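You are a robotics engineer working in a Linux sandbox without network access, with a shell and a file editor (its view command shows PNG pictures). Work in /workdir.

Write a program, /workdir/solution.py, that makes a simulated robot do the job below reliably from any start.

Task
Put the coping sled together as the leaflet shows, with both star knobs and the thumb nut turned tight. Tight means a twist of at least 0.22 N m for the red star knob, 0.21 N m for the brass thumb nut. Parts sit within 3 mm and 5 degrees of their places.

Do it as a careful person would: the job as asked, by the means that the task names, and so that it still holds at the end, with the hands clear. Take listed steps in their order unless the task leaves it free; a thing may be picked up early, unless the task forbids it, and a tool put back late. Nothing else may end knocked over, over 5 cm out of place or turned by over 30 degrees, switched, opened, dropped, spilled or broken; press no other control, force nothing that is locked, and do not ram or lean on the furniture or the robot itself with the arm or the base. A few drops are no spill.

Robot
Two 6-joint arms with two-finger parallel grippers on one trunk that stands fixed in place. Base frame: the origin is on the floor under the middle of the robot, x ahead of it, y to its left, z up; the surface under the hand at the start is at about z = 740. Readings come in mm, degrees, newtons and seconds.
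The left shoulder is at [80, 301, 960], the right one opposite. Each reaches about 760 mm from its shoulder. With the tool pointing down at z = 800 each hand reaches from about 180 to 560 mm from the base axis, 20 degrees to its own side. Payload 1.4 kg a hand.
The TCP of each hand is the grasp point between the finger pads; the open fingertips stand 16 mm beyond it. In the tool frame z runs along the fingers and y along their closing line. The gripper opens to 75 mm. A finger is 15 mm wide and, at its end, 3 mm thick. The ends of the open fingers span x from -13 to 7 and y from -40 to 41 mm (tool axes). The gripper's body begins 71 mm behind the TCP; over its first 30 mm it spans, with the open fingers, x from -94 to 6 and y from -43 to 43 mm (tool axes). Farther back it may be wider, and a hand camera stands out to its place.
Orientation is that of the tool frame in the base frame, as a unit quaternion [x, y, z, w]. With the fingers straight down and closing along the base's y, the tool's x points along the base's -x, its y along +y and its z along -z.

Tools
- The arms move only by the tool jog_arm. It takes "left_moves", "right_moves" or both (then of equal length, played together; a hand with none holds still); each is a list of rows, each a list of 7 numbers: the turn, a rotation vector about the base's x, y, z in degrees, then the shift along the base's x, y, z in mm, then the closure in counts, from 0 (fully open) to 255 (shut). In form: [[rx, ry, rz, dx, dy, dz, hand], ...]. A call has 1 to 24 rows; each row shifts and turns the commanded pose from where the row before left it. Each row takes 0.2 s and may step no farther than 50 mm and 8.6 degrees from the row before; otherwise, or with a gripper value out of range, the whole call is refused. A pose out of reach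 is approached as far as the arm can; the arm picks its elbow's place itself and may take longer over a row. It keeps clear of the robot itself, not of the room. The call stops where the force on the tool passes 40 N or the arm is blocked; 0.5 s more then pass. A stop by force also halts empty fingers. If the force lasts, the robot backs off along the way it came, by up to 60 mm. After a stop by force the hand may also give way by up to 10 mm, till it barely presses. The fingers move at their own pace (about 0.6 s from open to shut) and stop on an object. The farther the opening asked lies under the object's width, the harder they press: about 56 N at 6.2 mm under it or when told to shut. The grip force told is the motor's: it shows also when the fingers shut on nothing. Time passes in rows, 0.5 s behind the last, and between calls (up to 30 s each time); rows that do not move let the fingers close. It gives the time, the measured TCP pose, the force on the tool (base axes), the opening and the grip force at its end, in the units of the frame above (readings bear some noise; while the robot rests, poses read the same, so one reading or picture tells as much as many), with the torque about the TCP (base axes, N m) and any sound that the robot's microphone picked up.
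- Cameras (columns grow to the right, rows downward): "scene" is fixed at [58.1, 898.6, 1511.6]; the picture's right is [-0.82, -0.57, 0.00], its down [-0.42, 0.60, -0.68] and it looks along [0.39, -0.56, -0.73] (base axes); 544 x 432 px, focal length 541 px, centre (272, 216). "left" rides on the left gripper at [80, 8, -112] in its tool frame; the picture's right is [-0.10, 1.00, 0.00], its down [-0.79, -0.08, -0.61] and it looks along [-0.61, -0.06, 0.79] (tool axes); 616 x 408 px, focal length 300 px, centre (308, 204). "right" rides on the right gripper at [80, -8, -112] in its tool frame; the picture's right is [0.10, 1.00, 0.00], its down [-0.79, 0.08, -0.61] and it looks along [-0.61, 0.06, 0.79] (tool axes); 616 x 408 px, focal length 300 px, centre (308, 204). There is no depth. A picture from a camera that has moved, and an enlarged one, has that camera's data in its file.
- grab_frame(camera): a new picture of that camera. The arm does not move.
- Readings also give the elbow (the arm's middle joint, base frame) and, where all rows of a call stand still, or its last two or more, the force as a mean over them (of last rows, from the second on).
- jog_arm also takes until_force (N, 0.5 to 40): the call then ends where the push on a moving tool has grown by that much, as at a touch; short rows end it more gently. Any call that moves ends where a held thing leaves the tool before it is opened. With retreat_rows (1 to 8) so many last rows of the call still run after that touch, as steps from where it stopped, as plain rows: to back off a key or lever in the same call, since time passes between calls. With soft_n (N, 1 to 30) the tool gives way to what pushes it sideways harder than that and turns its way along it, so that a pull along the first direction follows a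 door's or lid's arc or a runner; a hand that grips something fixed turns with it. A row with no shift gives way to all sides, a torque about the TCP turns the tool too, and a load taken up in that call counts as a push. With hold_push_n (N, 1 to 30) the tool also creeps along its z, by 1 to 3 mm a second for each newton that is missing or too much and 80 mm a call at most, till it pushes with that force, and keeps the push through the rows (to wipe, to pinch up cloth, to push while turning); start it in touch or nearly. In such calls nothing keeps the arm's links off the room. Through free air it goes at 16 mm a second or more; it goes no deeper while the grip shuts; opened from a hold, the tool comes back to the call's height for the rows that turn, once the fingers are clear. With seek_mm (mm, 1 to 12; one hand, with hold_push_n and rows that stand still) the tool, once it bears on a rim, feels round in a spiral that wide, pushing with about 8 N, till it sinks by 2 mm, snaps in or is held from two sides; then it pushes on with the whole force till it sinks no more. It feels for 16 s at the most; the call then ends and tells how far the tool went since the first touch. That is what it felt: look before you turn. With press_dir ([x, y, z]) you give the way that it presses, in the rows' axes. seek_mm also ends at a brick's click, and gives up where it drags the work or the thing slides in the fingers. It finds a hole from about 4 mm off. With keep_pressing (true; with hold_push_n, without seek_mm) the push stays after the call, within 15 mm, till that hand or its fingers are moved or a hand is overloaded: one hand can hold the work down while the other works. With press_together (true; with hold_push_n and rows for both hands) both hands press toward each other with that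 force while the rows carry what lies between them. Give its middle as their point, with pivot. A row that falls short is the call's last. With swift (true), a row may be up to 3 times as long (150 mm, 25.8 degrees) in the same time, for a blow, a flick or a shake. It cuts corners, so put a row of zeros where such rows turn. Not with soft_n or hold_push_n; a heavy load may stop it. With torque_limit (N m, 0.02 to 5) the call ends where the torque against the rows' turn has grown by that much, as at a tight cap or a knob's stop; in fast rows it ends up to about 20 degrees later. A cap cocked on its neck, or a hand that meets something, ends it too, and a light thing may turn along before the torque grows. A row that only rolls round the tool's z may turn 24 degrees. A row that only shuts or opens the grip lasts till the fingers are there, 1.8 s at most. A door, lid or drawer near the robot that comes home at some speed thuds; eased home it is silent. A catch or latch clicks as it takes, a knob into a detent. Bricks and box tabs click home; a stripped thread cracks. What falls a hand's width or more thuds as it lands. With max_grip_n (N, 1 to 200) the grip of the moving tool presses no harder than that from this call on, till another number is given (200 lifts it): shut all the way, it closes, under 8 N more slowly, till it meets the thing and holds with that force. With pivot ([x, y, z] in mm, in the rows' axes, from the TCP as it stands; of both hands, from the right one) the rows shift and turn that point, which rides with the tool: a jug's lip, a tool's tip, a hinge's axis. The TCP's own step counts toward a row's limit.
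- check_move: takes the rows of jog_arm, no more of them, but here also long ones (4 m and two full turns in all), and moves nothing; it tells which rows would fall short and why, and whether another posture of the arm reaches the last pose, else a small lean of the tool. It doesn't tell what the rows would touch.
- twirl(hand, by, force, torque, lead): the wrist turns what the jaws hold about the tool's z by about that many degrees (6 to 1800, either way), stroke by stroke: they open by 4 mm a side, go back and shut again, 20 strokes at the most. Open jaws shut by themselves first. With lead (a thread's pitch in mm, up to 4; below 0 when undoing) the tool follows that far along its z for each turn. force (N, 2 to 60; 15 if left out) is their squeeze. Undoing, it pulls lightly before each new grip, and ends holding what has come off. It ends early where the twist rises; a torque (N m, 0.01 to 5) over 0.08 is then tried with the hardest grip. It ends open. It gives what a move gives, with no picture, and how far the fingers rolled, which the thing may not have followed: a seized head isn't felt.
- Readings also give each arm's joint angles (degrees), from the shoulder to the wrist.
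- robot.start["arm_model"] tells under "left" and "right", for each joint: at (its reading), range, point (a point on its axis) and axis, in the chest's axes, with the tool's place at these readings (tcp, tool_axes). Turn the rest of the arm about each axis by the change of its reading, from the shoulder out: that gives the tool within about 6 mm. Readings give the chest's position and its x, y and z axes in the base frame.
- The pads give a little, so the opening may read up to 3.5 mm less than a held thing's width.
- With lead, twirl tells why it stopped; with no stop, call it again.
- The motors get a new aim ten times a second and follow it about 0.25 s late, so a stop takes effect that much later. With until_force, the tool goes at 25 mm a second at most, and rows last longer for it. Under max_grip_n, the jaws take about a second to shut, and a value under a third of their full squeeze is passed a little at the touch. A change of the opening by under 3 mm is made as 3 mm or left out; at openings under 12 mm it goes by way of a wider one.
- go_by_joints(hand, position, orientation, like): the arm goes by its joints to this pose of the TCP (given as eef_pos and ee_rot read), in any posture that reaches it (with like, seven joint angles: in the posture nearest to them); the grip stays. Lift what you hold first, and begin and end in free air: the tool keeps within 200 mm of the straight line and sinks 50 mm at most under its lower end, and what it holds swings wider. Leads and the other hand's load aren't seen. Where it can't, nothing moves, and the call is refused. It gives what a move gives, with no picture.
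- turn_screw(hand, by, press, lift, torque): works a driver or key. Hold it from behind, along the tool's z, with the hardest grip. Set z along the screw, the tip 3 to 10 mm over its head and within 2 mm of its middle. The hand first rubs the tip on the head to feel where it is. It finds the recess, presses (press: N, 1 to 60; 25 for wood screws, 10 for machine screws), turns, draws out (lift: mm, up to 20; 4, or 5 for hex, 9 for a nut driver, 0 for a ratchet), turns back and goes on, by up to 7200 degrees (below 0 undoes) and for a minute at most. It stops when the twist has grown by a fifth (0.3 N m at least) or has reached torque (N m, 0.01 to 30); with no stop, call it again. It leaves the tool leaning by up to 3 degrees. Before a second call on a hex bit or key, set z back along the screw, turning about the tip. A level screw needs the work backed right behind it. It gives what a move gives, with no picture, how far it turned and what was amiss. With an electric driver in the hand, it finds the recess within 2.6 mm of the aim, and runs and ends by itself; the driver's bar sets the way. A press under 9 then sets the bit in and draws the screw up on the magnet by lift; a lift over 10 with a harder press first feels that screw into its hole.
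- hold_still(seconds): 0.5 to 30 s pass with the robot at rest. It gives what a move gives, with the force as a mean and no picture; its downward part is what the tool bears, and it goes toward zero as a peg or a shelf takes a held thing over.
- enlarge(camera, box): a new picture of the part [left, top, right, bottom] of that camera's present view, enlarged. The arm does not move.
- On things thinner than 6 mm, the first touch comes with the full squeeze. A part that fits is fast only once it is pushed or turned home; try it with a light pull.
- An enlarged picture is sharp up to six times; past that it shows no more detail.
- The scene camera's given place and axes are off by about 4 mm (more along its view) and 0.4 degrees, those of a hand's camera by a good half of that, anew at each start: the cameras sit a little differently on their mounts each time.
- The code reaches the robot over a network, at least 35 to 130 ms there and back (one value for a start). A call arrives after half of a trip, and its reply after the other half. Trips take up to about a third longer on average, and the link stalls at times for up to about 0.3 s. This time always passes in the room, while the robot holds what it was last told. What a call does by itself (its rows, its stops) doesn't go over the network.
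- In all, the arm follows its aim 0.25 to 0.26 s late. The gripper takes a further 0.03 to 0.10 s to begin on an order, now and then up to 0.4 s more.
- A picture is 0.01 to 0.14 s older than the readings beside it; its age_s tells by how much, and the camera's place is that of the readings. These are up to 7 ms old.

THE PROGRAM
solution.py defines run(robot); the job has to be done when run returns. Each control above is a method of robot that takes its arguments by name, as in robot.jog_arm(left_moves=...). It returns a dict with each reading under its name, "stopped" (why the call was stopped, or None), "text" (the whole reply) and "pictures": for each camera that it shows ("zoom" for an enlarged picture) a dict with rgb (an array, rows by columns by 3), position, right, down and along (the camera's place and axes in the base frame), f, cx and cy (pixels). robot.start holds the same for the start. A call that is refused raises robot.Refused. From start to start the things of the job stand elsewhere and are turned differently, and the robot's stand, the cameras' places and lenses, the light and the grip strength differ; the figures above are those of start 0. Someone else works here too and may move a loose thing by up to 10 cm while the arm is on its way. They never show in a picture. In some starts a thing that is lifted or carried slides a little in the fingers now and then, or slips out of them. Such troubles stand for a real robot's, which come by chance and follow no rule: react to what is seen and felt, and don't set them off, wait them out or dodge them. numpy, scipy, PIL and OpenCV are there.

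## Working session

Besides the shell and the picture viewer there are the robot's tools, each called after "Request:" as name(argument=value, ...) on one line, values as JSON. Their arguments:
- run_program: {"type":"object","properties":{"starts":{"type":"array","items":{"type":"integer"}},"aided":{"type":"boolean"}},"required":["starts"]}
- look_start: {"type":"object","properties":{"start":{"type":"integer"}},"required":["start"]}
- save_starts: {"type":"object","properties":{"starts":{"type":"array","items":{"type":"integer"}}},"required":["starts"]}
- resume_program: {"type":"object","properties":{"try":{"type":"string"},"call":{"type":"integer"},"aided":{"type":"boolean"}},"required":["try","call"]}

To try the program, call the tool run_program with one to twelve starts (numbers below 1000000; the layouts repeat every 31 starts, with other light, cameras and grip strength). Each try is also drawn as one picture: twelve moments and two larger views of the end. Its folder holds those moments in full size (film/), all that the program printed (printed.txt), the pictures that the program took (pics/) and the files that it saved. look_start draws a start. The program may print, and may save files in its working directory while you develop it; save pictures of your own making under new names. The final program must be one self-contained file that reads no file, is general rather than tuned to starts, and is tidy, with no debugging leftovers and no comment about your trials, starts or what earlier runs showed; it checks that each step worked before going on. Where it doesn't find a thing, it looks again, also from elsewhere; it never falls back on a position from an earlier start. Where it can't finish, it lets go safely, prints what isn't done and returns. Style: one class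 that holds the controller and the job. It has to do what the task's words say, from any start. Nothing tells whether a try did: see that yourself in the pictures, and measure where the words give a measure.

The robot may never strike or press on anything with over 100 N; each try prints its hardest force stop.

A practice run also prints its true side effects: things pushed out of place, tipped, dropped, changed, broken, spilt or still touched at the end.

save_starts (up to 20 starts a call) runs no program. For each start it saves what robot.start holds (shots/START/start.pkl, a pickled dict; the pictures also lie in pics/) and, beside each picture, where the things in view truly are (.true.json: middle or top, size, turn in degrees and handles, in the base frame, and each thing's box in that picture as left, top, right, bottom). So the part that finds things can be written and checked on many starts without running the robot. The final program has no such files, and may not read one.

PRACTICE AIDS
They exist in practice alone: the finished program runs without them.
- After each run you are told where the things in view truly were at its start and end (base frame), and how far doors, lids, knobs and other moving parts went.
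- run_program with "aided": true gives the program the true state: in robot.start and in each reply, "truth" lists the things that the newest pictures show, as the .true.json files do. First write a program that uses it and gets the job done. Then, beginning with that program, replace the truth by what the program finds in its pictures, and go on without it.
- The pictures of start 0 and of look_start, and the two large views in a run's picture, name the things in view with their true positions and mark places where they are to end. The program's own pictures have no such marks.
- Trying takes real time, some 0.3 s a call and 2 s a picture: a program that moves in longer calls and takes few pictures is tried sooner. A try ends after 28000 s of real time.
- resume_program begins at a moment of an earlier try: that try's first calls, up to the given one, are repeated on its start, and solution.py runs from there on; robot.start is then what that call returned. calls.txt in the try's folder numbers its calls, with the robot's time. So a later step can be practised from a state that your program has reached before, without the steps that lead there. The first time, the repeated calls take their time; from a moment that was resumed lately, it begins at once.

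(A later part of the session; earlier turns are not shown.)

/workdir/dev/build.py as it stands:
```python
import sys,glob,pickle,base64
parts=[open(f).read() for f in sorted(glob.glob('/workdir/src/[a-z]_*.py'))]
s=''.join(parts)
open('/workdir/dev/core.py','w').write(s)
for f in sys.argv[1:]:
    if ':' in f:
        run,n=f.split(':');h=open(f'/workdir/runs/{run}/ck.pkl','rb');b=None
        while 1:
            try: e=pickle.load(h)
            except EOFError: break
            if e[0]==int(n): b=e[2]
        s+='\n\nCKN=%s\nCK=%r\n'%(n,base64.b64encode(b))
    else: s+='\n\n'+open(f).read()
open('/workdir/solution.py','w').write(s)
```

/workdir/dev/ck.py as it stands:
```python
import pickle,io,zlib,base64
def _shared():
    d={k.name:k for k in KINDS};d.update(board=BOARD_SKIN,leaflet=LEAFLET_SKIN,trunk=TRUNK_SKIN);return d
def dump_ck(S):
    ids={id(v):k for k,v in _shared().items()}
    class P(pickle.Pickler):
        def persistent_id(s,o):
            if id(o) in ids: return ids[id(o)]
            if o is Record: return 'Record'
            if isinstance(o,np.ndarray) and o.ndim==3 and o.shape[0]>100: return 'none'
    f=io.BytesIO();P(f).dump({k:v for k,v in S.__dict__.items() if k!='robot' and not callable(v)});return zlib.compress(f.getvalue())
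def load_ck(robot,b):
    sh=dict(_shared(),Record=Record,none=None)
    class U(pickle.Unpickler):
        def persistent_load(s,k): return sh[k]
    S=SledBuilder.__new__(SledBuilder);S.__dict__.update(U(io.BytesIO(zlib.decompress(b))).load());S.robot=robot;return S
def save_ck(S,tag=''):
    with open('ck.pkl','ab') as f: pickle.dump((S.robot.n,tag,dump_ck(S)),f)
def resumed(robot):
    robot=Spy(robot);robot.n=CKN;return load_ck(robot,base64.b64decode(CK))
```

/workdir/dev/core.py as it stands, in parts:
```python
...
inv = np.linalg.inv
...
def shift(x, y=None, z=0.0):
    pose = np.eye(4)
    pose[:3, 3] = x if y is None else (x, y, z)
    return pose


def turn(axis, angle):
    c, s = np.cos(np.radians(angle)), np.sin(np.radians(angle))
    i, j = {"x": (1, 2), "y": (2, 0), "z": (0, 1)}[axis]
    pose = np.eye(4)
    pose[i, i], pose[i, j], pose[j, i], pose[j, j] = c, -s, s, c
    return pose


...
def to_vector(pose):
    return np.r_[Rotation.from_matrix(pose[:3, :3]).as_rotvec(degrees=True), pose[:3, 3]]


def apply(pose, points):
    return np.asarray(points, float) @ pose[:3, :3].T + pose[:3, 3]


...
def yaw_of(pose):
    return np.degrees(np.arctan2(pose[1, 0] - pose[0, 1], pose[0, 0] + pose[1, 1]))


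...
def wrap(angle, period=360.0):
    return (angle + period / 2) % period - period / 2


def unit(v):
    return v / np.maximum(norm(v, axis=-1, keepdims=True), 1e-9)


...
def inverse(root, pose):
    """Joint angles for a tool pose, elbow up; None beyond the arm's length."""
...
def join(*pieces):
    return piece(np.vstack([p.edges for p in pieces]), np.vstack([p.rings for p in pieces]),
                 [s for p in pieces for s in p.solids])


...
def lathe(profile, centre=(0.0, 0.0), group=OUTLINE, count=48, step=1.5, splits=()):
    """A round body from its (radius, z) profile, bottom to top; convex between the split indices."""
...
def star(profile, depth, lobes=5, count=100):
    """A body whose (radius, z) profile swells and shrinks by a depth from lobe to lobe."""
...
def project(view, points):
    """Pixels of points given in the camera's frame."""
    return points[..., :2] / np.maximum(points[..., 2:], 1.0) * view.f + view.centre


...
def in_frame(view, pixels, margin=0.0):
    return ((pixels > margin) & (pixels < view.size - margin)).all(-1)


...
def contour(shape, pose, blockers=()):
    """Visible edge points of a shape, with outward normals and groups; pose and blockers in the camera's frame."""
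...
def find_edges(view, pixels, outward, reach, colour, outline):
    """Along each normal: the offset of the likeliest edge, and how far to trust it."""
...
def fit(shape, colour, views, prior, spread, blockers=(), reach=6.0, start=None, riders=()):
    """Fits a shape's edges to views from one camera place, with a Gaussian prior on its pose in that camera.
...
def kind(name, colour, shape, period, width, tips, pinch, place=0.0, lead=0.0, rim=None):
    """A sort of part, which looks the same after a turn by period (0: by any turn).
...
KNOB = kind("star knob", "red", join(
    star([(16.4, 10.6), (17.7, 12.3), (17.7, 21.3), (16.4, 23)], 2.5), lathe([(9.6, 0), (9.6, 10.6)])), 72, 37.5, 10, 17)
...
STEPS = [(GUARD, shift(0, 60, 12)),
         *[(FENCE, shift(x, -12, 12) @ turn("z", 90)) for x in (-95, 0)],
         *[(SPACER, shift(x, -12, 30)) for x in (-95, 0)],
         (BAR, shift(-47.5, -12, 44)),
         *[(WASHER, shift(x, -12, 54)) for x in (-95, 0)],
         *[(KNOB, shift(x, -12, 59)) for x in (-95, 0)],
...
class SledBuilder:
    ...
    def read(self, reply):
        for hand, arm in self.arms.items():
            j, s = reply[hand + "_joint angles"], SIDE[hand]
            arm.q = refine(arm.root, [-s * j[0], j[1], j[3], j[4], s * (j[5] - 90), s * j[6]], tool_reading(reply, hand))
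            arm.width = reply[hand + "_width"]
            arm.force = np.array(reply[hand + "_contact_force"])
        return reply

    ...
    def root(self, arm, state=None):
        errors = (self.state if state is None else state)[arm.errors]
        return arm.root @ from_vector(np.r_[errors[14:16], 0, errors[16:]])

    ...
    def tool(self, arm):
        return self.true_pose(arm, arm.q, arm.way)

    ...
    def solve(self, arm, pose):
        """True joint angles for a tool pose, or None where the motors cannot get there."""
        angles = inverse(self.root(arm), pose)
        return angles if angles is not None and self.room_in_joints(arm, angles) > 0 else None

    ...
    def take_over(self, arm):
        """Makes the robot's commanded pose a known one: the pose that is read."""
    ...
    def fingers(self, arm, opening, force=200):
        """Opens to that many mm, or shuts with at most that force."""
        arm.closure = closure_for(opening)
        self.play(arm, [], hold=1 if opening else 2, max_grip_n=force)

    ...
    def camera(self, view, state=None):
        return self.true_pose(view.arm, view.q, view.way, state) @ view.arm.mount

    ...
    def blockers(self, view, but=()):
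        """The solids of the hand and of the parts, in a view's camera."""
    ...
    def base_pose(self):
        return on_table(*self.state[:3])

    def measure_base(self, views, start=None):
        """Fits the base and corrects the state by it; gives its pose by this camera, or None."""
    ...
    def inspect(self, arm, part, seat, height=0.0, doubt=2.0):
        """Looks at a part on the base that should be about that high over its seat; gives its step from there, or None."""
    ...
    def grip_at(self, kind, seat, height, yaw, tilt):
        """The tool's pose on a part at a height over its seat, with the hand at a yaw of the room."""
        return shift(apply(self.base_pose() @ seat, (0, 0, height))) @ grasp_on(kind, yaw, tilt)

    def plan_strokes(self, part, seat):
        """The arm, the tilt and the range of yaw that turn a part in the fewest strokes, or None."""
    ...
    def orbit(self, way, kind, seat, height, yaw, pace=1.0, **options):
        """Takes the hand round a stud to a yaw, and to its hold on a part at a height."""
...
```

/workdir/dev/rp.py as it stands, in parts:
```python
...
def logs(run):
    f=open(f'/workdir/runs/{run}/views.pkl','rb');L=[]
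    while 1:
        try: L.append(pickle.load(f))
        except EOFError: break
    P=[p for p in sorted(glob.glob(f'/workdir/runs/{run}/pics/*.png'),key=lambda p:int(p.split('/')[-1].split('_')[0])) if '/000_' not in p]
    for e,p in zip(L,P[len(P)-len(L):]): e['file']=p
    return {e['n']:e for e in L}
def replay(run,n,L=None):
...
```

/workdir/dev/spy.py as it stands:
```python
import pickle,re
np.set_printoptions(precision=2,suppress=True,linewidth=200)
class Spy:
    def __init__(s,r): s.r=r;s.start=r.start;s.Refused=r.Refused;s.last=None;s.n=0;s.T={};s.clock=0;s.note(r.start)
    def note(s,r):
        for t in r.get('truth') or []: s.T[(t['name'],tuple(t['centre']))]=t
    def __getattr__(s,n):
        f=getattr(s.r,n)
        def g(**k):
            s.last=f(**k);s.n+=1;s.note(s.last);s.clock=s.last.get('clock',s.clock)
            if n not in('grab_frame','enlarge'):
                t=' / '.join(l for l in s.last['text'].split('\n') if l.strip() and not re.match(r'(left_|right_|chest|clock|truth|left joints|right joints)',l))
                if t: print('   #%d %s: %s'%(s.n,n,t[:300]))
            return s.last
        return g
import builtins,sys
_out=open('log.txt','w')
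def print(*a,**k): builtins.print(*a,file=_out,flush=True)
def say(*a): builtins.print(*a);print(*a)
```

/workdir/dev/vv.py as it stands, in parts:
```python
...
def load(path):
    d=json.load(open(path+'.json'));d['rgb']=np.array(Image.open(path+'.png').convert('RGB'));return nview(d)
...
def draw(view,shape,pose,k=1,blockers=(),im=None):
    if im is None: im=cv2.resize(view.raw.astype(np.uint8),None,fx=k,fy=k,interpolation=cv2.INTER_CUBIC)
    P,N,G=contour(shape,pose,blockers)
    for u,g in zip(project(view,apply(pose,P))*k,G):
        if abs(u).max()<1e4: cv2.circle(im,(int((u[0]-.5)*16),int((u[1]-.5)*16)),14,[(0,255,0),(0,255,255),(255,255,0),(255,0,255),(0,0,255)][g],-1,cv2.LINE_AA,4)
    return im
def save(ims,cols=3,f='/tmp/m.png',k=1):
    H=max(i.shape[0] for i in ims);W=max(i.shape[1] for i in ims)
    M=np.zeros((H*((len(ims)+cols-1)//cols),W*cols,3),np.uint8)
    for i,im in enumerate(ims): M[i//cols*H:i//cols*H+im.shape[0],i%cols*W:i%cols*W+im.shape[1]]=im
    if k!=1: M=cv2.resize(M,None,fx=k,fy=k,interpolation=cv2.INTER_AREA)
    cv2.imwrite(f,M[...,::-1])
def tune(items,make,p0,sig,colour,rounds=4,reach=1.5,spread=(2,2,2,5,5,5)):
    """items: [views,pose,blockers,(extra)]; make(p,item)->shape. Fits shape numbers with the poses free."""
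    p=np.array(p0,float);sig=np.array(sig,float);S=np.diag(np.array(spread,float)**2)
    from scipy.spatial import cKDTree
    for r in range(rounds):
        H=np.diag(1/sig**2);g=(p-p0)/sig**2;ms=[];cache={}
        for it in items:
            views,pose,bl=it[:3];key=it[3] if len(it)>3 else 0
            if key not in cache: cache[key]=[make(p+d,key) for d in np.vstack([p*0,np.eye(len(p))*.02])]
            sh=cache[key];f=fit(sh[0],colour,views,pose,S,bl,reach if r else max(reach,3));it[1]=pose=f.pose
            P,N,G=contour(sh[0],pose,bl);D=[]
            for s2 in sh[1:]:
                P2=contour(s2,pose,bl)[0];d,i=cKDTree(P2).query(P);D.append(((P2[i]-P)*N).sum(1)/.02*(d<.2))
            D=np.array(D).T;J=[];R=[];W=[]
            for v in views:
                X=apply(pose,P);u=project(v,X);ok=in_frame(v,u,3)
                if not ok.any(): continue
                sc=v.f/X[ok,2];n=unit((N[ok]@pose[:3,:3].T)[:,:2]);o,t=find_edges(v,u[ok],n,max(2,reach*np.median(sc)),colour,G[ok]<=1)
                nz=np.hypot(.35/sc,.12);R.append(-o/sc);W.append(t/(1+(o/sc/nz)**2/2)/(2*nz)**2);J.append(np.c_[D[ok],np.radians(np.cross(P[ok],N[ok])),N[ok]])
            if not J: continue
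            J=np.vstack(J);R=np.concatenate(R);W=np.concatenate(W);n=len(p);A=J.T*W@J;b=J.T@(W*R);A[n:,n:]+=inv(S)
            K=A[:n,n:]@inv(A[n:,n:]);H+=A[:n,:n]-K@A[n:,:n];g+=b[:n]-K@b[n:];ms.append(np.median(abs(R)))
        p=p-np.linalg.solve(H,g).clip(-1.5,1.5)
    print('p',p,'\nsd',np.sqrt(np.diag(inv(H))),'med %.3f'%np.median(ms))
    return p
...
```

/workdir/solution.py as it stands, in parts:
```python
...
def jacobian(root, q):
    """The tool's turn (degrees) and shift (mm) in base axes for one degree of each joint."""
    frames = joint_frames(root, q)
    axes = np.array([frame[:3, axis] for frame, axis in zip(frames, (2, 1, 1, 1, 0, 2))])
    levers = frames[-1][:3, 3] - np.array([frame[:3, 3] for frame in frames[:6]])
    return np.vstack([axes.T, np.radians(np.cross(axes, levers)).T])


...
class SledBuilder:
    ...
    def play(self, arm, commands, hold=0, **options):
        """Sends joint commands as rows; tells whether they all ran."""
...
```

Request:
resume_program(try="031_start15", call=366, aided=true)

```text
start 15: the program ran to its end; ended at 555 s after 142 calls; force stops 0; side effects: cs knob0 is still touched; picture: runs/033_start15/film.png
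truly, at the start (base frame, mm): green sled base middle [456.0, 262.0, 787.0], turned -81.0 degrees; cherry fence block middle [302.0, 207.0, 749.0], turned 24.0 degrees; black spacer middle [334.0, -30.0, 747.0], turned 47.0 degrees; thick steel washer middle [535.0, 62.0, 759.0], turned -86.0 degrees; cherry fence block middle [350.0, 485.0, 749.0], turned 111.0 degrees; black spacer middle [462.0, 95.0, 747.0], turned -161.0 degrees; thick steel washer middle [539.0, 2.0, 759.0], turned -86.0 degrees; blue clamp bar middle [373.0, 625.0, 745.0], turned 72.0 degrees; walnut grip middle [272.0, 109.0, 775.0], turned -17.0 degrees; orange chip guard middle [537.0, 514.0, 761.0], turned -9.0 degrees; red star knob middle [463.0, 31.0, 752.0], turned -53.0 degrees; red star knob middle [689.0, -65.0, 752.0], turned -67.0 degrees; brass thumb nut middle [461.0, -60.0, 748.0], turned 143.0 degrees; leaflet middle [683.0, 224.0, 873.0], turned -89.0 degrees; peg board middle [537.0, 32.0, 751.0], turned -86.0 degrees
truly, at the end (base frame, mm): green sled base middle [456.0, 262.0, 787.0], turned -81.0 degrees; cherry fence block middle [429.0, 354.0, 761.0], turned 99.0 degrees; thick steel washer middle [444.0, 261.0, 796.0], turned -56.0 degrees; cherry fence block middle [444.0, 260.0, 761.0], turned 99.0 degrees; thick steel washer middle [430.0, 355.0, 796.0], turned 46.0 degrees; blue clamp bar middle [436.0, 308.0, 789.0], turned -81.0 degrees; walnut grip middle [272.0, 109.0, 775.0], turned -17.0 degrees; orange chip guard middle [517.0, 272.0, 773.0], turned -81.0 degrees; red star knob middle [430.0, 354.0, 812.0], turned -89.0 degrees; red star knob middle [689.0, -65.0, 752.0], turned -67.0 degrees; brass thumb nut middle [461.0, -60.0, 748.0], turned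 143.0 degrees; leaflet middle [683.0, 224.0, 873.0], turned -89.0 degrees; red rosette middle [215.0, -710.0, 753.0], turned 180.0 degrees; notched maple strip middle [145.0, -730.0, 749.0], turned -90.0 degrees; peg board middle [536.0, 33.0, 751.0], turned -85.0 degrees; notched maple strip middle [100.0, -730.0, 749.0], turned -90.0 degrees
.5 -0.7 -1.4] [-0.23, 0.23, 0.15] (456, 262, 787, -81) (430, 354, 817, -81)
3 408 [-17.1  -0.8   0.2   6.7] start 460 True w 36.4 [-0.1  1.5 -1.   0.9 -1.1 -2.2] [-0.1, 0.53, 0.12] (456, 262, 787, -82) (430, 354, 817, 100)
4 418 [19.6 -0.8  0.1  6.1] start 461 True w 36.4 [-0.   1.3 -0.7  0.5 -1.4 -1.6] [-0.03, 0.03, 0.15] (456, 262, 787, -81) (430, 354, 816, -81)
5 428 [-17.8  -0.8   0.2   5.5] start 459 True w 36.4 [-0.1  1.4 -0.8  0.7 -1.4 -1.7] [-0.09, 0.49, 0.12] (457, 262, 787, -82) (431, 354, 815, 100)
6 438 [-52.5  -0.9  -0.    4.9] start 461 False w 36.4 [-0.  -0.   0.  -0.1  0.  -0.1] [-0.06, 0.4, 0.04] (456, 262, 787, -81) (430, 354, 815, 88)
7 447 [ 7.5  0.5 -0.3  4.6] start 449 True w 36.4 [ 0.   1.5 -0.9  0.7 -1.5 -1.5] [0.09, -0.16, 0.09] (456, 262, 787, -81) (430, 354, 815, -80)
8 457 [54.6 -0.8  0.1  4.2] start 460 True w 36.4 [-0.1  1.5 -0.9  0.8 -0.8 -1.8] [-0.16, 0.55, 0.13] (456, 262, 787, -81) (430, 354, 814, 100)
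9 467 [-52.9  -0.9  -0.    3.7] start 460 True w 36.4 [-0.1  1.5 -1.3  1.2 -1.1 -1.9] [-0.16, 0.44, 0.15] (456, 262, 787, -81) (430, 354, 813, -80)
10 477 [-16.4  -0.8   0.    2.9] start 461 True w 36.3 [-0.   1.7 -1.2  0.9 -1.8 -1.8] [-0.1, 0.53, 0.1] (456, 262, 787, -81) (430, 354, 813, 99)
11 487 [18.3 -0.7 -0.1  2.4] start 459 False w 36.4 [-0.  -0.   0.  -0.  -0.1 -0. ] [-0.12, 0.19, -0.03] (456, 262, 787, -81) (429, 354, 812, -70)
2 spin -81.2 [-1.   1.6 -0.1 -1.3 -1.1 -1.7] [-0.28, 0.29, 0.08] [] (456, 262, 787, -81) (429, 354, 812, -71)
4 spin -84.0 [-1.   1.6 -0.9  0.3 -1.1 -1. ] [-0.16, 0.0, 0.12] [] (456, 262, 787, -81) (429, 354, 812, -73)
6 spin -86.1 [-1.   1.6 -0.9  0.3 -1.1 -1. ] [-0.13, -0.19, 0.09] [] (456, 262, 787, -81) (430, 354, 812, -75)
8 spin -87.8 [-0.9  1.6 -1.   0.5 -1.2 -1.4] [-0.16, -0.24, 0.1] [] (456, 262, 787, -81) (430, 354, 812, -77)
10 spin -90.0 [-0.9  1.7 -1.   0.6 -1.2 -1.2] [-0.15, 0.06, 0.12] [] (456, 262, 787, -81) (430, 354, 812, -79)
12 spin -92.2 [-0.9  1.7 -1.   0.5 -1.2 -1.1] [-0.18, 0.09, 0.14] [] (456, 262, 787, -81) (430, 354, 812, -81)
14 spin -94.0 [-1.   1.7 -1.   0.6 -1.2 -1.3] [-0.18, -0.03, 0.13] [] (456, 262, 787, -81) (430, 354, 812, -83)
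16 spin -96.2 [-0.9  1.7 -1.   0.6 -1.2 -1.2] [-0.11, 0.06, 0.15] [] (456, 262, 787, -81) (430, 354, 812, -85)
18 spin -98.4 [-0.9  1.7 -1.   0.5 -1.2 -1.1] [-0.11, 0.06, 0.11] [] (456, 262, 787, -81) (430, 354, 812, -87)
20 spin -100.2 [-0.9  1.7 -1.   0.6 -1.2 -1.4] [-0.09, -0.15, 0.14] [] (456, 262, 787, -81) (430, 354, 812, -89)
```

```bash
cd /workdir && cat > dev/t19.py <<'E'
K=np.array([1.2,.8,.55,.095,.095,.095])
def run(robot):
    S=resumed(robot);robot=S.robot;a=S.arms['left'];S.read(robot.hold_still(seconds=.5));S.take_over(a)
    seat=STEPS[8][1];part=S.parts[8];kind=KNOB
    w=S.plan_strokes(part,seat);say(w.tilt,w.start,w.end,w.arm.name)
    def tr():
        r=robot.grab_frame(camera='left')
        return [(*map(int,t['centre']),int(t['yaw'])) for t in r['truth'] if 'knob' in t['name'] and t['centre'][2]>770 or 'base' in t['name']]
    def yaw():
        y=yaw_of(S.tool(a)@inv(S.grip_at(kind,seat,0,0,w.tilt)));mid=(w.start+w.end)/2;return mid+wrap(y-mid)
    def twist():
        y=yaw();d=inverse(S.root(a),S.grip_at(kind,seat,0,y-1,w.tilt))-inverse(S.root(a),S.grip_at(kind,seat,0,y,w.tilt))
        return K@((a.command-a.q-a.friction[:,0])*d-a.friction[:,1]*abs(d))
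    h=2;say(a.friction.T)
    for i in range(6):
        S.fingers(a,kind.width+18)
        m=S.inspect(a,part,seat,h);h=m[5];lobes=yaw_of(S.base_pose()@seat)+m[2]+90
        start=w.start-(w.start+4-lobes)%36+4
        S.orbit(w,kind,seat,h,start,hold=2);S.fingers(a,0);say(i,robot.n,m.round(1)[2:]);save_ck(S,'stroke');out=[]
        y=start
        while y>w.end+5:
            y-=6
            S.orbit(w,kind,seat,h-1.5,y,.5,hold=2,free=False);T=twist();out.append('%.2f'%T)
            if T>.2: break
        say(*out)
        if T>.2: break
    save_ck(S,'stop')
    for k in range(2,20,2):
        S.orbit(w,kind,seat,h-1.5,y-k,.4,hold=3,free=False);r=robot.last
        say(k,'yaw %.1f T %.2f'%(yaw()-y,twist()),(a.command-a.q).round(1),r['left_torque'],re.findall(r'sound.*',r['text']),*tr())
E
python3 - <<'E'
import pickle
h=open('/workdir/runs/033_start15/ck.pkl','rb')
while 1:
    try: e=pickle.load(h);print(e[:2],end=' ')
    except EOFError: break
E
```

```text
(377, 'stroke') (386, 'stroke') (396, 'stroke') (406, 'stroke') (416, 'stroke') (426, 'stroke') (436, 'stroke') (445, 'stroke') (455, 'stroke') (465, 'stroke') (475, 'stroke') (485, 'stroke') (488, 'stop') 
```

```bash
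cd /workdir && python3 dev/build.py dev/spy.py dev/ck.py dev/trace.py 033_start15:488 dev/t19.py && grep CKN= solution.py
```

```text
CKN=488
```

Request:
resume_program(try="033_start15", call=488, aided=true)

```text
start 15: the program ran to its end; ended at 699 s after 102 calls; force stops 0; side effects: cs knob0 is still touched; picture: runs/034_start15/film.png
truly, at the start (base frame, mm): green sled base middle [456.0, 262.0, 787.0], turned -81.0 degrees; cherry fence block middle [302.0, 207.0, 749.0], turned 24.0 degrees; black spacer middle [334.0, -30.0, 747.0], turned 47.0 degrees; thick steel washer middle [535.0, 62.0, 759.0], turned -86.0 degrees; cherry fence block middle [350.0, 485.0, 749.0], turned 111.0 degrees; black spacer middle [462.0, 95.0, 747.0], turned -161.0 degrees; thick steel washer middle [539.0, 2.0, 759.0], turned -86.0 degrees; blue clamp bar middle [373.0, 625.0, 745.0], turned 72.0 degrees; walnut grip middle [272.0, 109.0, 775.0], turned -17.0 degrees; orange chip guard middle [537.0, 514.0, 761.0], turned -9.0 degrees; red star knob middle [463.0, 31.0, 752.0], turned -53.0 degrees; red star knob middle [689.0, -65.0, 752.0], turned -67.0 degrees; brass thumb nut middle [461.0, -60.0, 748.0], turned 143.0 degrees; leaflet middle [683.0, 224.0, 873.0], turned -89.0 degrees; peg board middle [537.0, 32.0, 751.0], turned -86.0 degrees
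truly, at the end (base frame, mm): green sled base middle [454.0, 258.0, 787.0], turned -86.0 degrees; cherry fence block middle [435.0, 351.0, 761.0], turned 94.0 degrees; black spacer middle [435.0, 352.0, 777.0], turned -156.0 degrees; thick steel washer middle [441.0, 257.0, 796.0], turned -61.0 degrees; cherry fence block middle [441.0, 256.0, 761.0], turned 94.0 degrees; black spacer middle [442.0, 257.0, 777.0], turned 174.0 degrees; thick steel washer middle [435.0, 352.0, 796.0], turned 40.0 degrees; blue clamp bar middle [438.0, 305.0, 789.0], turned -86.0 degrees; walnut grip middle [272.0, 109.0, 775.0], turned -17.0 degrees; orange chip guard middle [515.0, 262.0, 773.0], turned -86.0 degrees; red star knob middle [435.0, 352.0, 811.0], turned -113.0 degrees; red star knob middle [689.0, -65.0, 752.0], turned -67.0 degrees; brass thumb nut middle [461.0, -60.0, 748.0], turned 143.0 degrees; leaflet middle [683.0, 224.0, 873.0], turned -89.0 degrees; red rosette middle [215.0, -710.0, 753.0], turned 180.0 degrees; peg board middle [536.0, 33.0, 751.0], turned -85.0 degrees
15 459.0 279.0 left
[[-0.08 -0.27 -0.11 -0.13 -0.11  0.02]
 [ 0.32  1.69  0.97  0.91  0.75  0.82]]
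0 495 [-6.7 -0.7 -0.   1.8]
0.03 0.01 0.02 0.02 -0.02 0.04 0.02 -0.02 0.04 0.01 0.03 -0.00 0.01 0.03 0.02 0.03 0.04 0.01 0.00 0.02 -0.01 0.02 0.03 0.02 0.04 0.08
1 527 [-18.5  -0.8   0.1   1.5]
0.03 -0.00 0.07 0.08 0.05 0.05 0.02 0.01 0.04 0.04 0.04 0.03 0.03 0.02 0.02 0.07 0.04 0.04 0.04 0.03 0.07 0.06 0.03 0.04 0.07 0.07 0.03 0.05 0.04 0.04
2 563 [17.8 -0.8  0.1  0.7]
0.07 0.07 0.06 -0.05 0.10 0.10 0.12 0.20 0.21
2 yaw 0.7 T 0.15 [-0.1  1.7  0.9 -1.4 -1.3 -3.5] [-0.15, -0.05, 0.5] [] (458, 259, 787, -82) (433, 352, 811, -99)
4 yaw -1.4 T 0.16 [-0.2  1.6  1.  -1.4 -1.2 -3.4] [-0.05, -0.03, 0.57] [] (458, 259, 787, -82) (433, 352, 811, -101)
6 yaw -2.9 T 0.21 [-0.1  1.6  1.1 -1.6 -1.4 -3.8] [-0.01, -0.02, 0.55] [] (458, 259, 787, -82) (434, 352, 811, -102)
8 yaw -4.8 T 0.28 [-0.1 -0.1  1.1 -1.6 -1.4 -4. ] [-0.2, 0.08, 0.61] [] (458, 259, 787, -82) (434, 352, 811, -104)
10 yaw -6.7 T 0.29 [-0.1 -0.3  1.1 -1.6 -1.4 -4.1] [-0.01, 0.2, 0.62] [] (458, 259, 787, -83) (434, 352, 811, -106)
12 yaw -8.4 T 0.32 [-0.1 -0.2  1.2 -1.6 -1.5 -4.4] [-0.16, 0.05, 0.69] [] (458, 259, 787, -83) (434, 352, 811, -108)
14 yaw -10.5 T 0.31 [-0.1 -0.2  1.2 -1.5 -1.4 -4.3] [-0.05, 0.15, 0.67] [] (457, 259, 787, -83) (434, 352, 811, -110)
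16 yaw -12.4 T 0.31 [ 0.1 -0.2  1.2 -1.4 -1.4 -4.3] [0.06, 0.26, 0.7] [] (455, 258, 787, -85) (435, 352, 811, -112)
18 yaw -14.1 T 0.33 [-0.5 -0.2  1.2 -1.4 -1.4 -4.5] [-0.24, 0.08, 0.69] [] (454, 258, 787, -86) (435, 352, 811, -113)
```

```bash
cd /workdir && cat > dev/cks.py <<'E'
import pickle,sys
h=open('/workdir/runs/%s/ck.pkl'%sys.argv[1],'rb')
while 1:
    try: e=pickle.load(h);print('%d:%s'%e[:2],end=' ')
    except EOFError: break
print()
E
python3 dev/cks.py 034_start15; cat > dev/t20.py <<'E'
def run(robot):
    S=resumed(robot);robot=S.robot;a=S.arms['left'];S.read(robot.hold_still(seconds=.5))
    rng=np.random.default_rng(0);c0=a.q.copy();D=[]
    for k in range(30):
        S.play(a,[c0+rng.uniform(-1,1,6)*(.6,1.5,1,2.5,2.5,3.5)],hold=4);r=robot.last
        J=jacobian(a.root,a.q);tau=J[:3].T@r['left_torque']+np.degrees(J[3:].T@np.array(r['left_mean force']))/1000
        D.append(np.r_[a.command-a.q,tau])
    D=np.array(D)
    for j in range(6):
        p=np.polyfit(D[:,j],D[:,6+j],1);say(j,p.round(3),np.std(np.polyval(p,D[:,j])-D[:,6+j]).round(3),D[:,j].min().round(1),D[:,j].max().round(1))
    say(D[np.argsort(D[:,5])][:,[5,11]].T.round(2))
E
python3 dev/build.py dev/spy.py dev/ck.py dev/trace.py 034_start15:$(python3 dev/cks.py 034_start15 | awk '{print $NF}' | cut -d: -f1) dev/t20.py && grep CKN= solution.py
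```

```text
495:stroke 527:stroke 563:stroke 572:stop 
CKN=572
```

Request:
resume_program(try="034_start15", call=572)

```text
start 15: the program ran to its end; ended at 730 s after 31 calls; force stops 0; side effects: cs knob0 is still touched; picture: runs/035_start15/film.png
truly, at the start (base frame, mm): green sled base middle [456.0, 262.0, 787.0], turned -81.0 degrees; cherry fence block middle [302.0, 207.0, 749.0], turned 24.0 degrees; black spacer middle [334.0, -30.0, 747.0], turned 47.0 degrees; thick steel washer middle [535.0, 62.0, 759.0], turned -86.0 degrees; cherry fence block middle [350.0, 485.0, 749.0], turned 111.0 degrees; black spacer middle [462.0, 95.0, 747.0], turned -161.0 degrees; thick steel washer middle [539.0, 2.0, 759.0], turned -86.0 degrees; blue clamp bar middle [373.0, 625.0, 745.0], turned 72.0 degrees; walnut grip middle [272.0, 109.0, 775.0], turned -17.0 degrees; orange chip guard middle [537.0, 514.0, 761.0], turned -9.0 degrees; red star knob middle [463.0, 31.0, 752.0], turned -53.0 degrees; red star knob middle [689.0, -65.0, 752.0], turned -67.0 degrees; brass thumb nut middle [461.0, -60.0, 748.0], turned 143.0 degrees; leaflet middle [683.0, 224.0, 873.0], turned -89.0 degrees; peg board middle [537.0, 32.0, 751.0], turned -86.0 degrees
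truly, at the end (base frame, mm): green sled base middle [458.0, 260.0, 787.0], turned -82.0 degrees; cherry fence block middle [433.0, 352.0, 761.0], turned 98.0 degrees; thick steel washer middle [446.0, 258.0, 796.0], turned -57.0 degrees; cherry fence block middle [446.0, 257.0, 761.0], turned 98.0 degrees; thick steel washer middle [433.0, 352.0, 796.0], turned 44.0 degrees; blue clamp bar middle [439.0, 306.0, 789.0], turned -82.0 degrees; walnut grip middle [272.0, 109.0, 775.0], turned -17.0 degrees; orange chip guard middle [519.0, 268.0, 773.0], turned -82.0 degrees; red star knob middle [433.0, 352.0, 811.0], turned -97.0 degrees; red star knob middle [689.0, -65.0, 752.0], turned -67.0 degrees; brass thumb nut middle [461.0, -60.0, 748.0], turned 143.0 degrees; leaflet middle [683.0, 224.0, 873.0], turned -89.0 degrees; red rosette middle [215.0, -710.0, 753.0], turned 180.0 degrees; peg board middle [536.0, 33.0, 751.0], turned -85.0 degrees; notched maple strip middle [145.0, -730.0, 749.0], turned -90.0 degrees; notched maple strip middle [100.0, -730.0, 749.0], turned -90.0 degrees
0 [-1.08  0.07] 0.15 -0.5 0.3
1 [-0.44  0.15] 0.736 -1.4 1.3
2 [-1.57 -0.16] 0.551 -1.0 0.9
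3 [ 0.01 -0.12] 0.661 -2.3 2.5
4 [-0.15  0.04] 0.113 -2.0 1.8
5 [-0.15  0.  ] 0.08 -3.4 2.9
[[-3.38 -3.3  -2.78 -2.73 -2.62 -2.57 -2.21 -2.2  -1.5  -1.19 -1.13 -0.58  0.29  0.46  0.78  0.88  0.93  0.99  0.99  1.1   1.33  1.37  1.39  1.93  2.07  2.09  2.12  2.42  2.87  2.92]
 [ 0.51  0.42  0.38  0.49  0.41  0.33  0.32  0.32  0.3   0.14  0.15  0.21  0.11  0.02 -0.12 -0.15 -0.08 -0.01 -0.18 -0.24 -0.14 -0.19 -0.23 -0.37 -0.48 -0.31 -0.51 -0.25 -0.45 -0.49]]
```

```bash
cd /workdir && cat > dev/t20.py <<'E'
def run(robot):
    S=resumed(robot);robot=S.robot;a=S.arms['left'];S.read(robot.hold_still(seconds=.5));S.take_over(a)
    c0=a.q.copy();J=jacobian(a.root,a.q);Js=np.vstack([np.degrees(J[3:])/1000,J[:3]]);say(a.q)
    for j,m in enumerate((.3,1.2,.7,1.5,1.5,2.5)):
        R=[]
        for s in (1,-1,1,-1):
            S.play(a,[c0+np.eye(6)[j]*m*s],hold=3);W=[]
            for _ in range(4):
                r=S.read(robot.hold_still(seconds=.5));W.append([*r['left_contact_force'],*r['left_torque']])
            R.append(s*np.r_[a.command-a.q,np.mean(W,0)])
        R=np.mean(R,0);say(j,'lag',R[:6].round(2),'W',R[6:].round(2),'tau',(Js.T@R[6:]).round(2),'sd',np.std(W,0).round(2))
E
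python3 dev/build.py dev/spy.py dev/ck.py dev/trace.py 034_start15:572 dev/t20.py && grep CKN= solution.py
```

```text
CKN=572
```

Request:
resume_program(try="034_start15", call=572)

```text
start 15: the program ran to its end; ended at 817 s after 122 calls; force stops 0; side effects: cs knob0 is still touched; picture: runs/036_start15/film.png
truly, at the start (base frame, mm): green sled base middle [456.0, 262.0, 787.0], turned -81.0 degrees; cherry fence block middle [302.0, 207.0, 749.0], turned 24.0 degrees; black spacer middle [334.0, -30.0, 747.0], turned 47.0 degrees; thick steel washer middle [535.0, 62.0, 759.0], turned -86.0 degrees; cherry fence block middle [350.0, 485.0, 749.0], turned 111.0 degrees; black spacer middle [462.0, 95.0, 747.0], turned -161.0 degrees; thick steel washer middle [539.0, 2.0, 759.0], turned -86.0 degrees; blue clamp bar middle [373.0, 625.0, 745.0], turned 72.0 degrees; walnut grip middle [272.0, 109.0, 775.0], turned -17.0 degrees; orange chip guard middle [537.0, 514.0, 761.0], turned -9.0 degrees; red star knob middle [463.0, 31.0, 752.0], turned -53.0 degrees; red star knob middle [689.0, -65.0, 752.0], turned -67.0 degrees; brass thumb nut middle [461.0, -60.0, 748.0], turned 143.0 degrees; leaflet middle [683.0, 224.0, 873.0], turned -89.0 degrees; peg board middle [537.0, 32.0, 751.0], turned -86.0 degrees
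truly, at the end (base frame, mm): green sled base middle [458.0, 260.0, 787.0], turned -82.0 degrees; cherry fence block middle [433.0, 351.0, 761.0], turned 98.0 degrees; black spacer middle [433.0, 352.0, 777.0], turned -152.0 degrees; thick steel washer middle [446.0, 258.0, 796.0], turned -57.0 degrees; cherry fence block middle [446.0, 257.0, 761.0], turned 98.0 degrees; black spacer middle [446.0, 258.0, 777.0], turned 178.0 degrees; thick steel washer middle [433.0, 352.0, 796.0], turned 44.0 degrees; blue clamp bar middle [439.0, 305.0, 789.0], turned -82.0 degrees; walnut grip middle [272.0, 109.0, 775.0], turned -17.0 degrees; orange chip guard middle [519.0, 268.0, 773.0], turned -82.0 degrees; red star knob middle [433.0, 352.0, 811.0], turned -98.0 degrees; red star knob middle [689.0, -65.0, 752.0], turned -67.0 degrees; brass thumb nut middle [461.0, -60.0, 748.0], turned 143.0 degrees; leaflet middle [683.0, 224.0, 873.0], turned -89.0 degrees; red rosette middle [215.0, -710.0, 753.0], turned 180.0 degrees; peg board middle [536.0, 33.0, 751.0], turned -85.0 degrees
[  7.45  26.02 108.04  33.13   8.93  36.17]
0 lag [ 0.15  0.01  0.01 -0.    0.03 -0.01] W [ 0.24 -0.46  0.02  0.04 -0.    0.01] tau [-0.17 -0.04 -0.08 -0.05 -0.04  0.02] sd [0.48 0.29 0.65 0.   0.01 0.02]
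1 lag [-0.05  1.14 -0.   -0.    0.04  0.01] W [-2.16 -0.19  2.66  0.02 -0.    0.02] tau [ 0.05 -0.65  0.17  0.47  0.04 -0.04] sd [0.47 0.09 0.22 0.02 0.06 0.02]
2 lag [ 0.01  0.    0.67  0.01 -0.   -0.02] W [ 2.49  0.49  1.48 -0.03  0.15 -0.01] tau [ 0.05 -0.71 -1.14 -0.49  0.01  0.03] sd [0.4  0.25 0.44 0.02 0.02 0.01]
3 lag [ 0.02  0.01 -0.    1.44 -0.01 -0.01] W [ 0.86  0.23 -0.48 -0.03 -0.07 -0.02] tau [ 0.02 -0.01 -0.28 -0.27 -0.02  0.02] sd [0.74 0.19 0.61 0.01 0.01 0.02]
4 lag [-0.   -0.01 -0.02  0.02  1.31 -0.  ] W [ 0.72 -0.25  0.27 -0.14  0.01 -0.02] tau [-0.15 -0.16 -0.29 -0.14 -0.2   0.04] sd [0.16 0.23 0.64 0.02 0.01 0.01]
5 lag [ 0.02  0.   -0.   -0.02 -0.06  2.06] W [-0.73  0.52  0.3   0.05  0.05 -0.24] tau [-0.02  0.02  0.21  0.2   0.11 -0.29] sd [0.29 0.45 0.41 0.04 0.02 0.02]
```

```bash
cd /workdir && cat dev/rp.py; grep inspect runs/033_start15/log.txt | cut -c1-110; grep inspect runs/034_start15/log.txt | cut -c1-110; ls runs/033_start15/pics | sed -n '1,8p;$p'; ls runs/033_start15/pics | wc -l
```

```text
from vv import *
def logs(run):
    f=open(f'/workdir/runs/{run}/views.pkl','rb');L=[]
    while 1:
        try: L.append(pickle.load(f))
        except EOFError: break
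    P=[p for p in sorted(glob.glob(f'/workdir/runs/{run}/pics/*.png'),key=lambda p:int(p.split('/')[-1].split('_')[0])) if '/000_' not in p]
    for e,p in zip(L,P[len(P)-len(L):]): e['file']=p
    return {e['n']:e for e in L}
def replay(run,n,L=None):
    e=(L or logs(run))[n];s=int(run.split('start')[1].split('_')[0])
    S=SledBuilder(Record(start=pickle.load(open('/workdir/shots/0/start.pkl','rb'))));a=S.arms[e['h']]
    S.state,S.covariance,S.base,S.table=e['state'],e['cov'].astype(float),e['base'],e['table'];a.mount,a.wood,a.q,a.way,a.width=e['mount'],e['wood'],e['q'],e['way'],e['width']
    S.fixtures={k:(p,{'leaflet':LEAFLET_SKIN,'board':BOARD_SKIN,'trunk':TRUNK_SKIN}[k]) for k,p in e['fix'].items()}
    for p,d in zip(S.parts,e['parts']):
        p.__dict__.update(d)
        if d['held']: a.held=p
    raw=np.array(Image.open(e['file']).convert('RGB'),np.float32)
    v=Record(raw=raw,size=np.array(raw.shape[1::-1]),arm=a,q=e['q'],way=e['way'],opening=e['width'],**e['pic'])
    return S,S.develop(v)
[372 333s] inspect [  0.2  -0.6 -12.5  -0.5  -0.3   8.2] sh 0.86/0.79 n 84 d [ 0.3 -0.5 11.5 -0.3 -0.5  0.2]
[374 333s] inspect [  0.2  -0.5 -12.3  -0.5  -0.4   8.2] sh 0.89/0.82 n 86 d [ 0.3 -0.4 11.7 -0.3 -0.5  0.1]
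[383 344s] inspect [ 0.3  0.3 50.1  0.4 -0.4  8. ] sh 0.92/0.95 n 85 d [-0.1  0.4  2.2  0.5 -0.2 -0.2]
[392 360s] inspect [-0.2 -0.3 18.6 -0.8  0.1  7.4] sh 0.89/0.85 n 89 d [  0.1  -0.4 -29.1  -0.9  -0.2  -0.5]
[402 379s] inspect [ -0.2  -0.5 -17.1  -0.8   0.2   6.7] sh 0.91/0.95 n 84 d [-0.1 -0.5  6.9 -0.8 -0.1 -0.6]
[412 398s] inspect [-0.2 -0.3 19.6 -0.8  0.1  6.1] sh 0.91/0.87 n 91 d [  0.   -0.4 -28.5  -0.9  -0.2  -0.5]
[422 417s] inspect [  0.1  -0.4 -17.8  -0.8   0.2   5.5] sh 0.92/0.97 n 86 d [ 0.1 -0.4  6.2 -0.8 -0.2 -0.6]
[432 436s] inspect [ -0.1  -0.5 -52.5  -0.9  -0.    4.9] sh 0.87/0.81 n 88 d [  0.   -0.5 -28.5  -0.8  -0.4  -
[442 449s] inspect [ 0.1  0.5  7.5  0.5 -0.3  4.6] sh 0.20/0.29 n 21 d [-0.2 -0.1 12.1 -0.1 -0.  -1.7]
[451 461s] inspect [-0.4 -0.3 54.6 -0.8  0.1  4.2] sh 0.91/0.97 n 86 d [ 0.2 -0.3  6.8 -0.7 -0.2 -0.5]
[461 481s] inspect [ -0.1  -0.5 -52.9  -0.9  -0.    3.7] sh 0.89/0.84 n 87 d [  0.   -0.5 -28.9  -0.8  -0.4  -
[471 500s] inspect [  0.2  -0.4 -16.4  -0.8   0.    2.9] sh 0.89/0.94 n 85 d [ 0.2 -0.4  7.5 -0.7 -0.3 -0.8]
[481 518s] inspect [-0.3 -0.3 18.3 -0.7 -0.1  2.4] sh 0.87/0.82 n 84 d [  0.1  -0.4 -29.7  -0.7  -0.4  -0.5]
[493 540s] inspect [ 0.3 -0.3 -6.7 -0.7 -0.   1.8] sh 0.79/0.79 n 73 d [ 0.3 -0.3 17.3 -0.7 -0.3 -0.2]
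[524 594s] inspect [ -0.1  -0.6 -18.5  -0.8   0.1   1.5] sh 0.85/0.87 n 67 d [ 0.  -0.6  5.5 -0.8 -0.2 -0.4]
[560 656s] inspect [-0.3 -0.3 17.8 -0.8  0.1  0.7] sh 0.80/0.77 n 66 d [  0.1  -0.4 -30.2  -0.8  -0.3  -0.7]
403_left.json
403_left.png
408_left.json
408_left.png
409_zoom.json
409_zoom.png
410_left.json
410_left.png
554_left.png
98
```

```bash
cd /workdir && cat > dev/tk.py <<'E'
from rp import *
from scipy.optimize import least_squares
np.set_printoptions(precision=2,suppress=True,linewidth=200)
H={'033_start15':{372:7.6,383:7.4,392:6.88,402:6.25,412:5.63,442:4.33,451:3.75,461:3.13,471:2.5},'034_start15':{493:1.3,524:.75,560:.13}}
seat=STEPS[8][1];items=[]
for run,hs in H.items():
    L=logs(run)
    for n,h in hs.items():
        S,v=replay(run,n,L);_,v0=replay(run,n-1,L);v0.arm=v.arm
        base=S.measure_base([v0,v]);ex=inv(S.camera(v))@base@seat@shift(0,0,h);bl=S.blockers(v,[S.parts[8]])
        f=max((fit(KNOB.shape,'red',[v],ex@turn('z',y),np.diag([.7,.7,30,.7,.7,2])**2,bl,4) for y in (0,24,-24)),key=lambda f:f.share)
        items.append([v,ex@turn('z',yaw_of(inv(ex)@f.pose)),bl,f.pose])
def make(p): return join(star([(p[0]-p[6],p[2]),(p[0],p[3]),(p[0],p[4]),(p[0]-p[6],p[5])],p[1]),lathe([(p[7],0),(p[7],p[2])]))
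p0=np.array([17.7,2.5,10.6,12.3,21.3,23,1.3,9.6]);p=p0.copy();sig=np.array([.5,.3,1,1,1,1,.5,.5])
for r in range(7):
    sh=[make(p+d) for d in np.vstack([p*0,np.eye(len(p))*.02])];A=np.diag(1/sig**2);g=(p-p0)/sig**2;ms=[];ds=[]
    for it in items:
        v,prior,bl,pose=it;Sp=np.diag([.3,.3,5,.15,.15,.15])**2
        f=fit(sh[0],'red',[v],prior,Sp,bl,2,pose);it[3]=pose=f.pose
        ds.append(np.r_[to_vector(inv(prior)@fit(sh[0],'red',[v],prior,np.diag([.7,.7,5,3,3,3])**2,bl,2,pose).pose),f.share,f.swell[0]])
        P,N,G=contour(sh[0],pose,bl);D=[]
        for s2 in sh[1:]:
            P2=contour(s2,pose,bl)[0];d,i=cKDTree(P2).query(P);D.append(((P2[i]-P)*N).sum(1)/.02*(d<.2))
        D=np.array(D).T;X=apply(pose,P);u=project(v,X);ok=in_frame(v,u,3);sc=v.f/X[ok,2];n=unit((N[ok]@pose[:3,:3].T)[:,:2])
        o,t=find_edges(v,u[ok],n,max(2,1.5*np.median(sc)),'red',G[ok]<=1);nz=np.hypot(.35/sc,.12);R=-o/sc;W=t/(1+(R/nz)**2/4)/(2*nz)**2
        J=np.c_[D[ok],np.radians(np.cross(P[ok],N[ok])),N[ok]];k=len(p);M=J.T*W@J;b=J.T@(W*R);M[k:,k:]+=inv(Sp);b[k:]+=inv(Sp)@to_vector(inv(prior)@pose)
        Kk=M[:k,k:]@inv(M[k:,k:]);A+=M[:k,:k]-Kk@M[k:,:k];g+=b[:k]-Kk@b[k:];ms.append(np.median(abs(R)))
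    print(p,'med %.3f'%np.median(ms),np.mean(ds[1:],0));p=p-np.linalg.solve(A,g)
print(np.array(ds))
save([draw(it[0],sh[0],it[3],1,it[2]) for it in items[0:2]+items[-2:]],2)
E
dev/py dev/tk.py
```

```text
Traceback (most recent call last):
  File "/workdir/dev/tk.py", line 10, in <module>
    base=S.measure_base([v0,v]);ex=inv(S.camera(v))@base@seat@shift(0,0,h);bl=S.blockers(v,[S.parts[8]])
                                   ~~~~~~~~~~~~~~~~^~~~~
ValueError: matmul: Input operand 1 does not have enough dimensions (has 0, gufunc core with signature (n?,k),(k,m?)->(n?,m?) requires 1)
```

```bash
cd /workdir && python3 - <<'E'
s=open('dev/rp.py').read()
s=s.replace("    for e,p in zip(L,P[len(P)-len(L):]): e['file']=p\n","""    C=[int(l.split()[0]) for l in open(f'/workdir/runs/{run}/calls.txt') if l.split()[-1] in('grab_frame','enlarge')]
    F=dict(zip(C[::-1],P[::-1]))
    for e in L: e['file']=F.get(e['n'])
""")
open('dev/rp.py','w').write(s)
E
dev/py dev/tk.py
```

```text
[17.7  2.5 10.6 12.3 21.3 23.   1.3  9.6] med 0.394 [ 0.   -0.05  0.22 -1.47 -0.24  1.69  0.84  0.33]
[17.96  2.49 10.11 11.67 21.11 23.14  1.27 10.15] med 0.066 [-0.    0.06  0.18 -0.51  0.07  0.3   0.91  0.04]
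[18.13  2.49 10.11 11.78 21.02 23.12  1.4  10.18] med 0.064 [-0.    0.07  0.23 -0.37  0.06  0.2   0.92  0.03]
[18.22  2.49 10.1  11.9  21.06 23.15  1.51 10.18] med 0.071 [-0.01  0.04  0.23 -0.28  0.07  0.09  0.94  0.02]
[18.26  2.5  10.1  11.98 21.07 23.17  1.58 10.18] med 0.066 [-0.01  0.03  0.22 -0.26  0.07  0.05  0.95  0.01]
[18.28  2.5  10.11 12.01 21.07 23.16  1.58 10.17] med 0.067 [-0.01  0.04  0.22 -0.25  0.08  0.02  0.96  0.01]
[18.3   2.5  10.11 12.04 21.06 23.15  1.59 10.18] med 0.066 [-0.01  0.04  0.19 -0.25  0.08  0.02  0.96  0.01]
[[ 0.1   0.29  0.96 -0.31  0.18  0.04  0.97 -0.04]
 [-0.05 -0.02 -0.08 -0.52  0.18 -0.21  0.99 -0.06]
 [ 0.17 -0.14  0.69 -0.24  0.25  0.17  0.93  0.01]
 [-0.18  0.04  0.18 -0.07  0.09 -0.07  1.    0.02]
 [ 0.26 -0.    0.57 -0.36  0.39  0.32  0.94  0.01]
 [ 0.07  0.11 -0.08 -0.34 -0.03 -0.37  0.99 -0.07]
 [-0.14  0.08 -0.19 -0.26 -0.03  0.05  0.99  0.03]
 [ 0.22 -0.03  0.84 -0.29  0.16  0.16  0.95  0.02]
 [-0.18  0.06 -0.36 -0.25 -0.13  0.03  0.98  0.02]
 [-0.02  0.18 -0.09 -0.13  0.01  0.02  0.89  0.01]
 [-0.25  0.01 -0.18 -0.07  0.02  0.03  0.96  0.03]
 [-0.01  0.19  0.8  -0.18 -0.03  0.07  0.89  0.03]]
```

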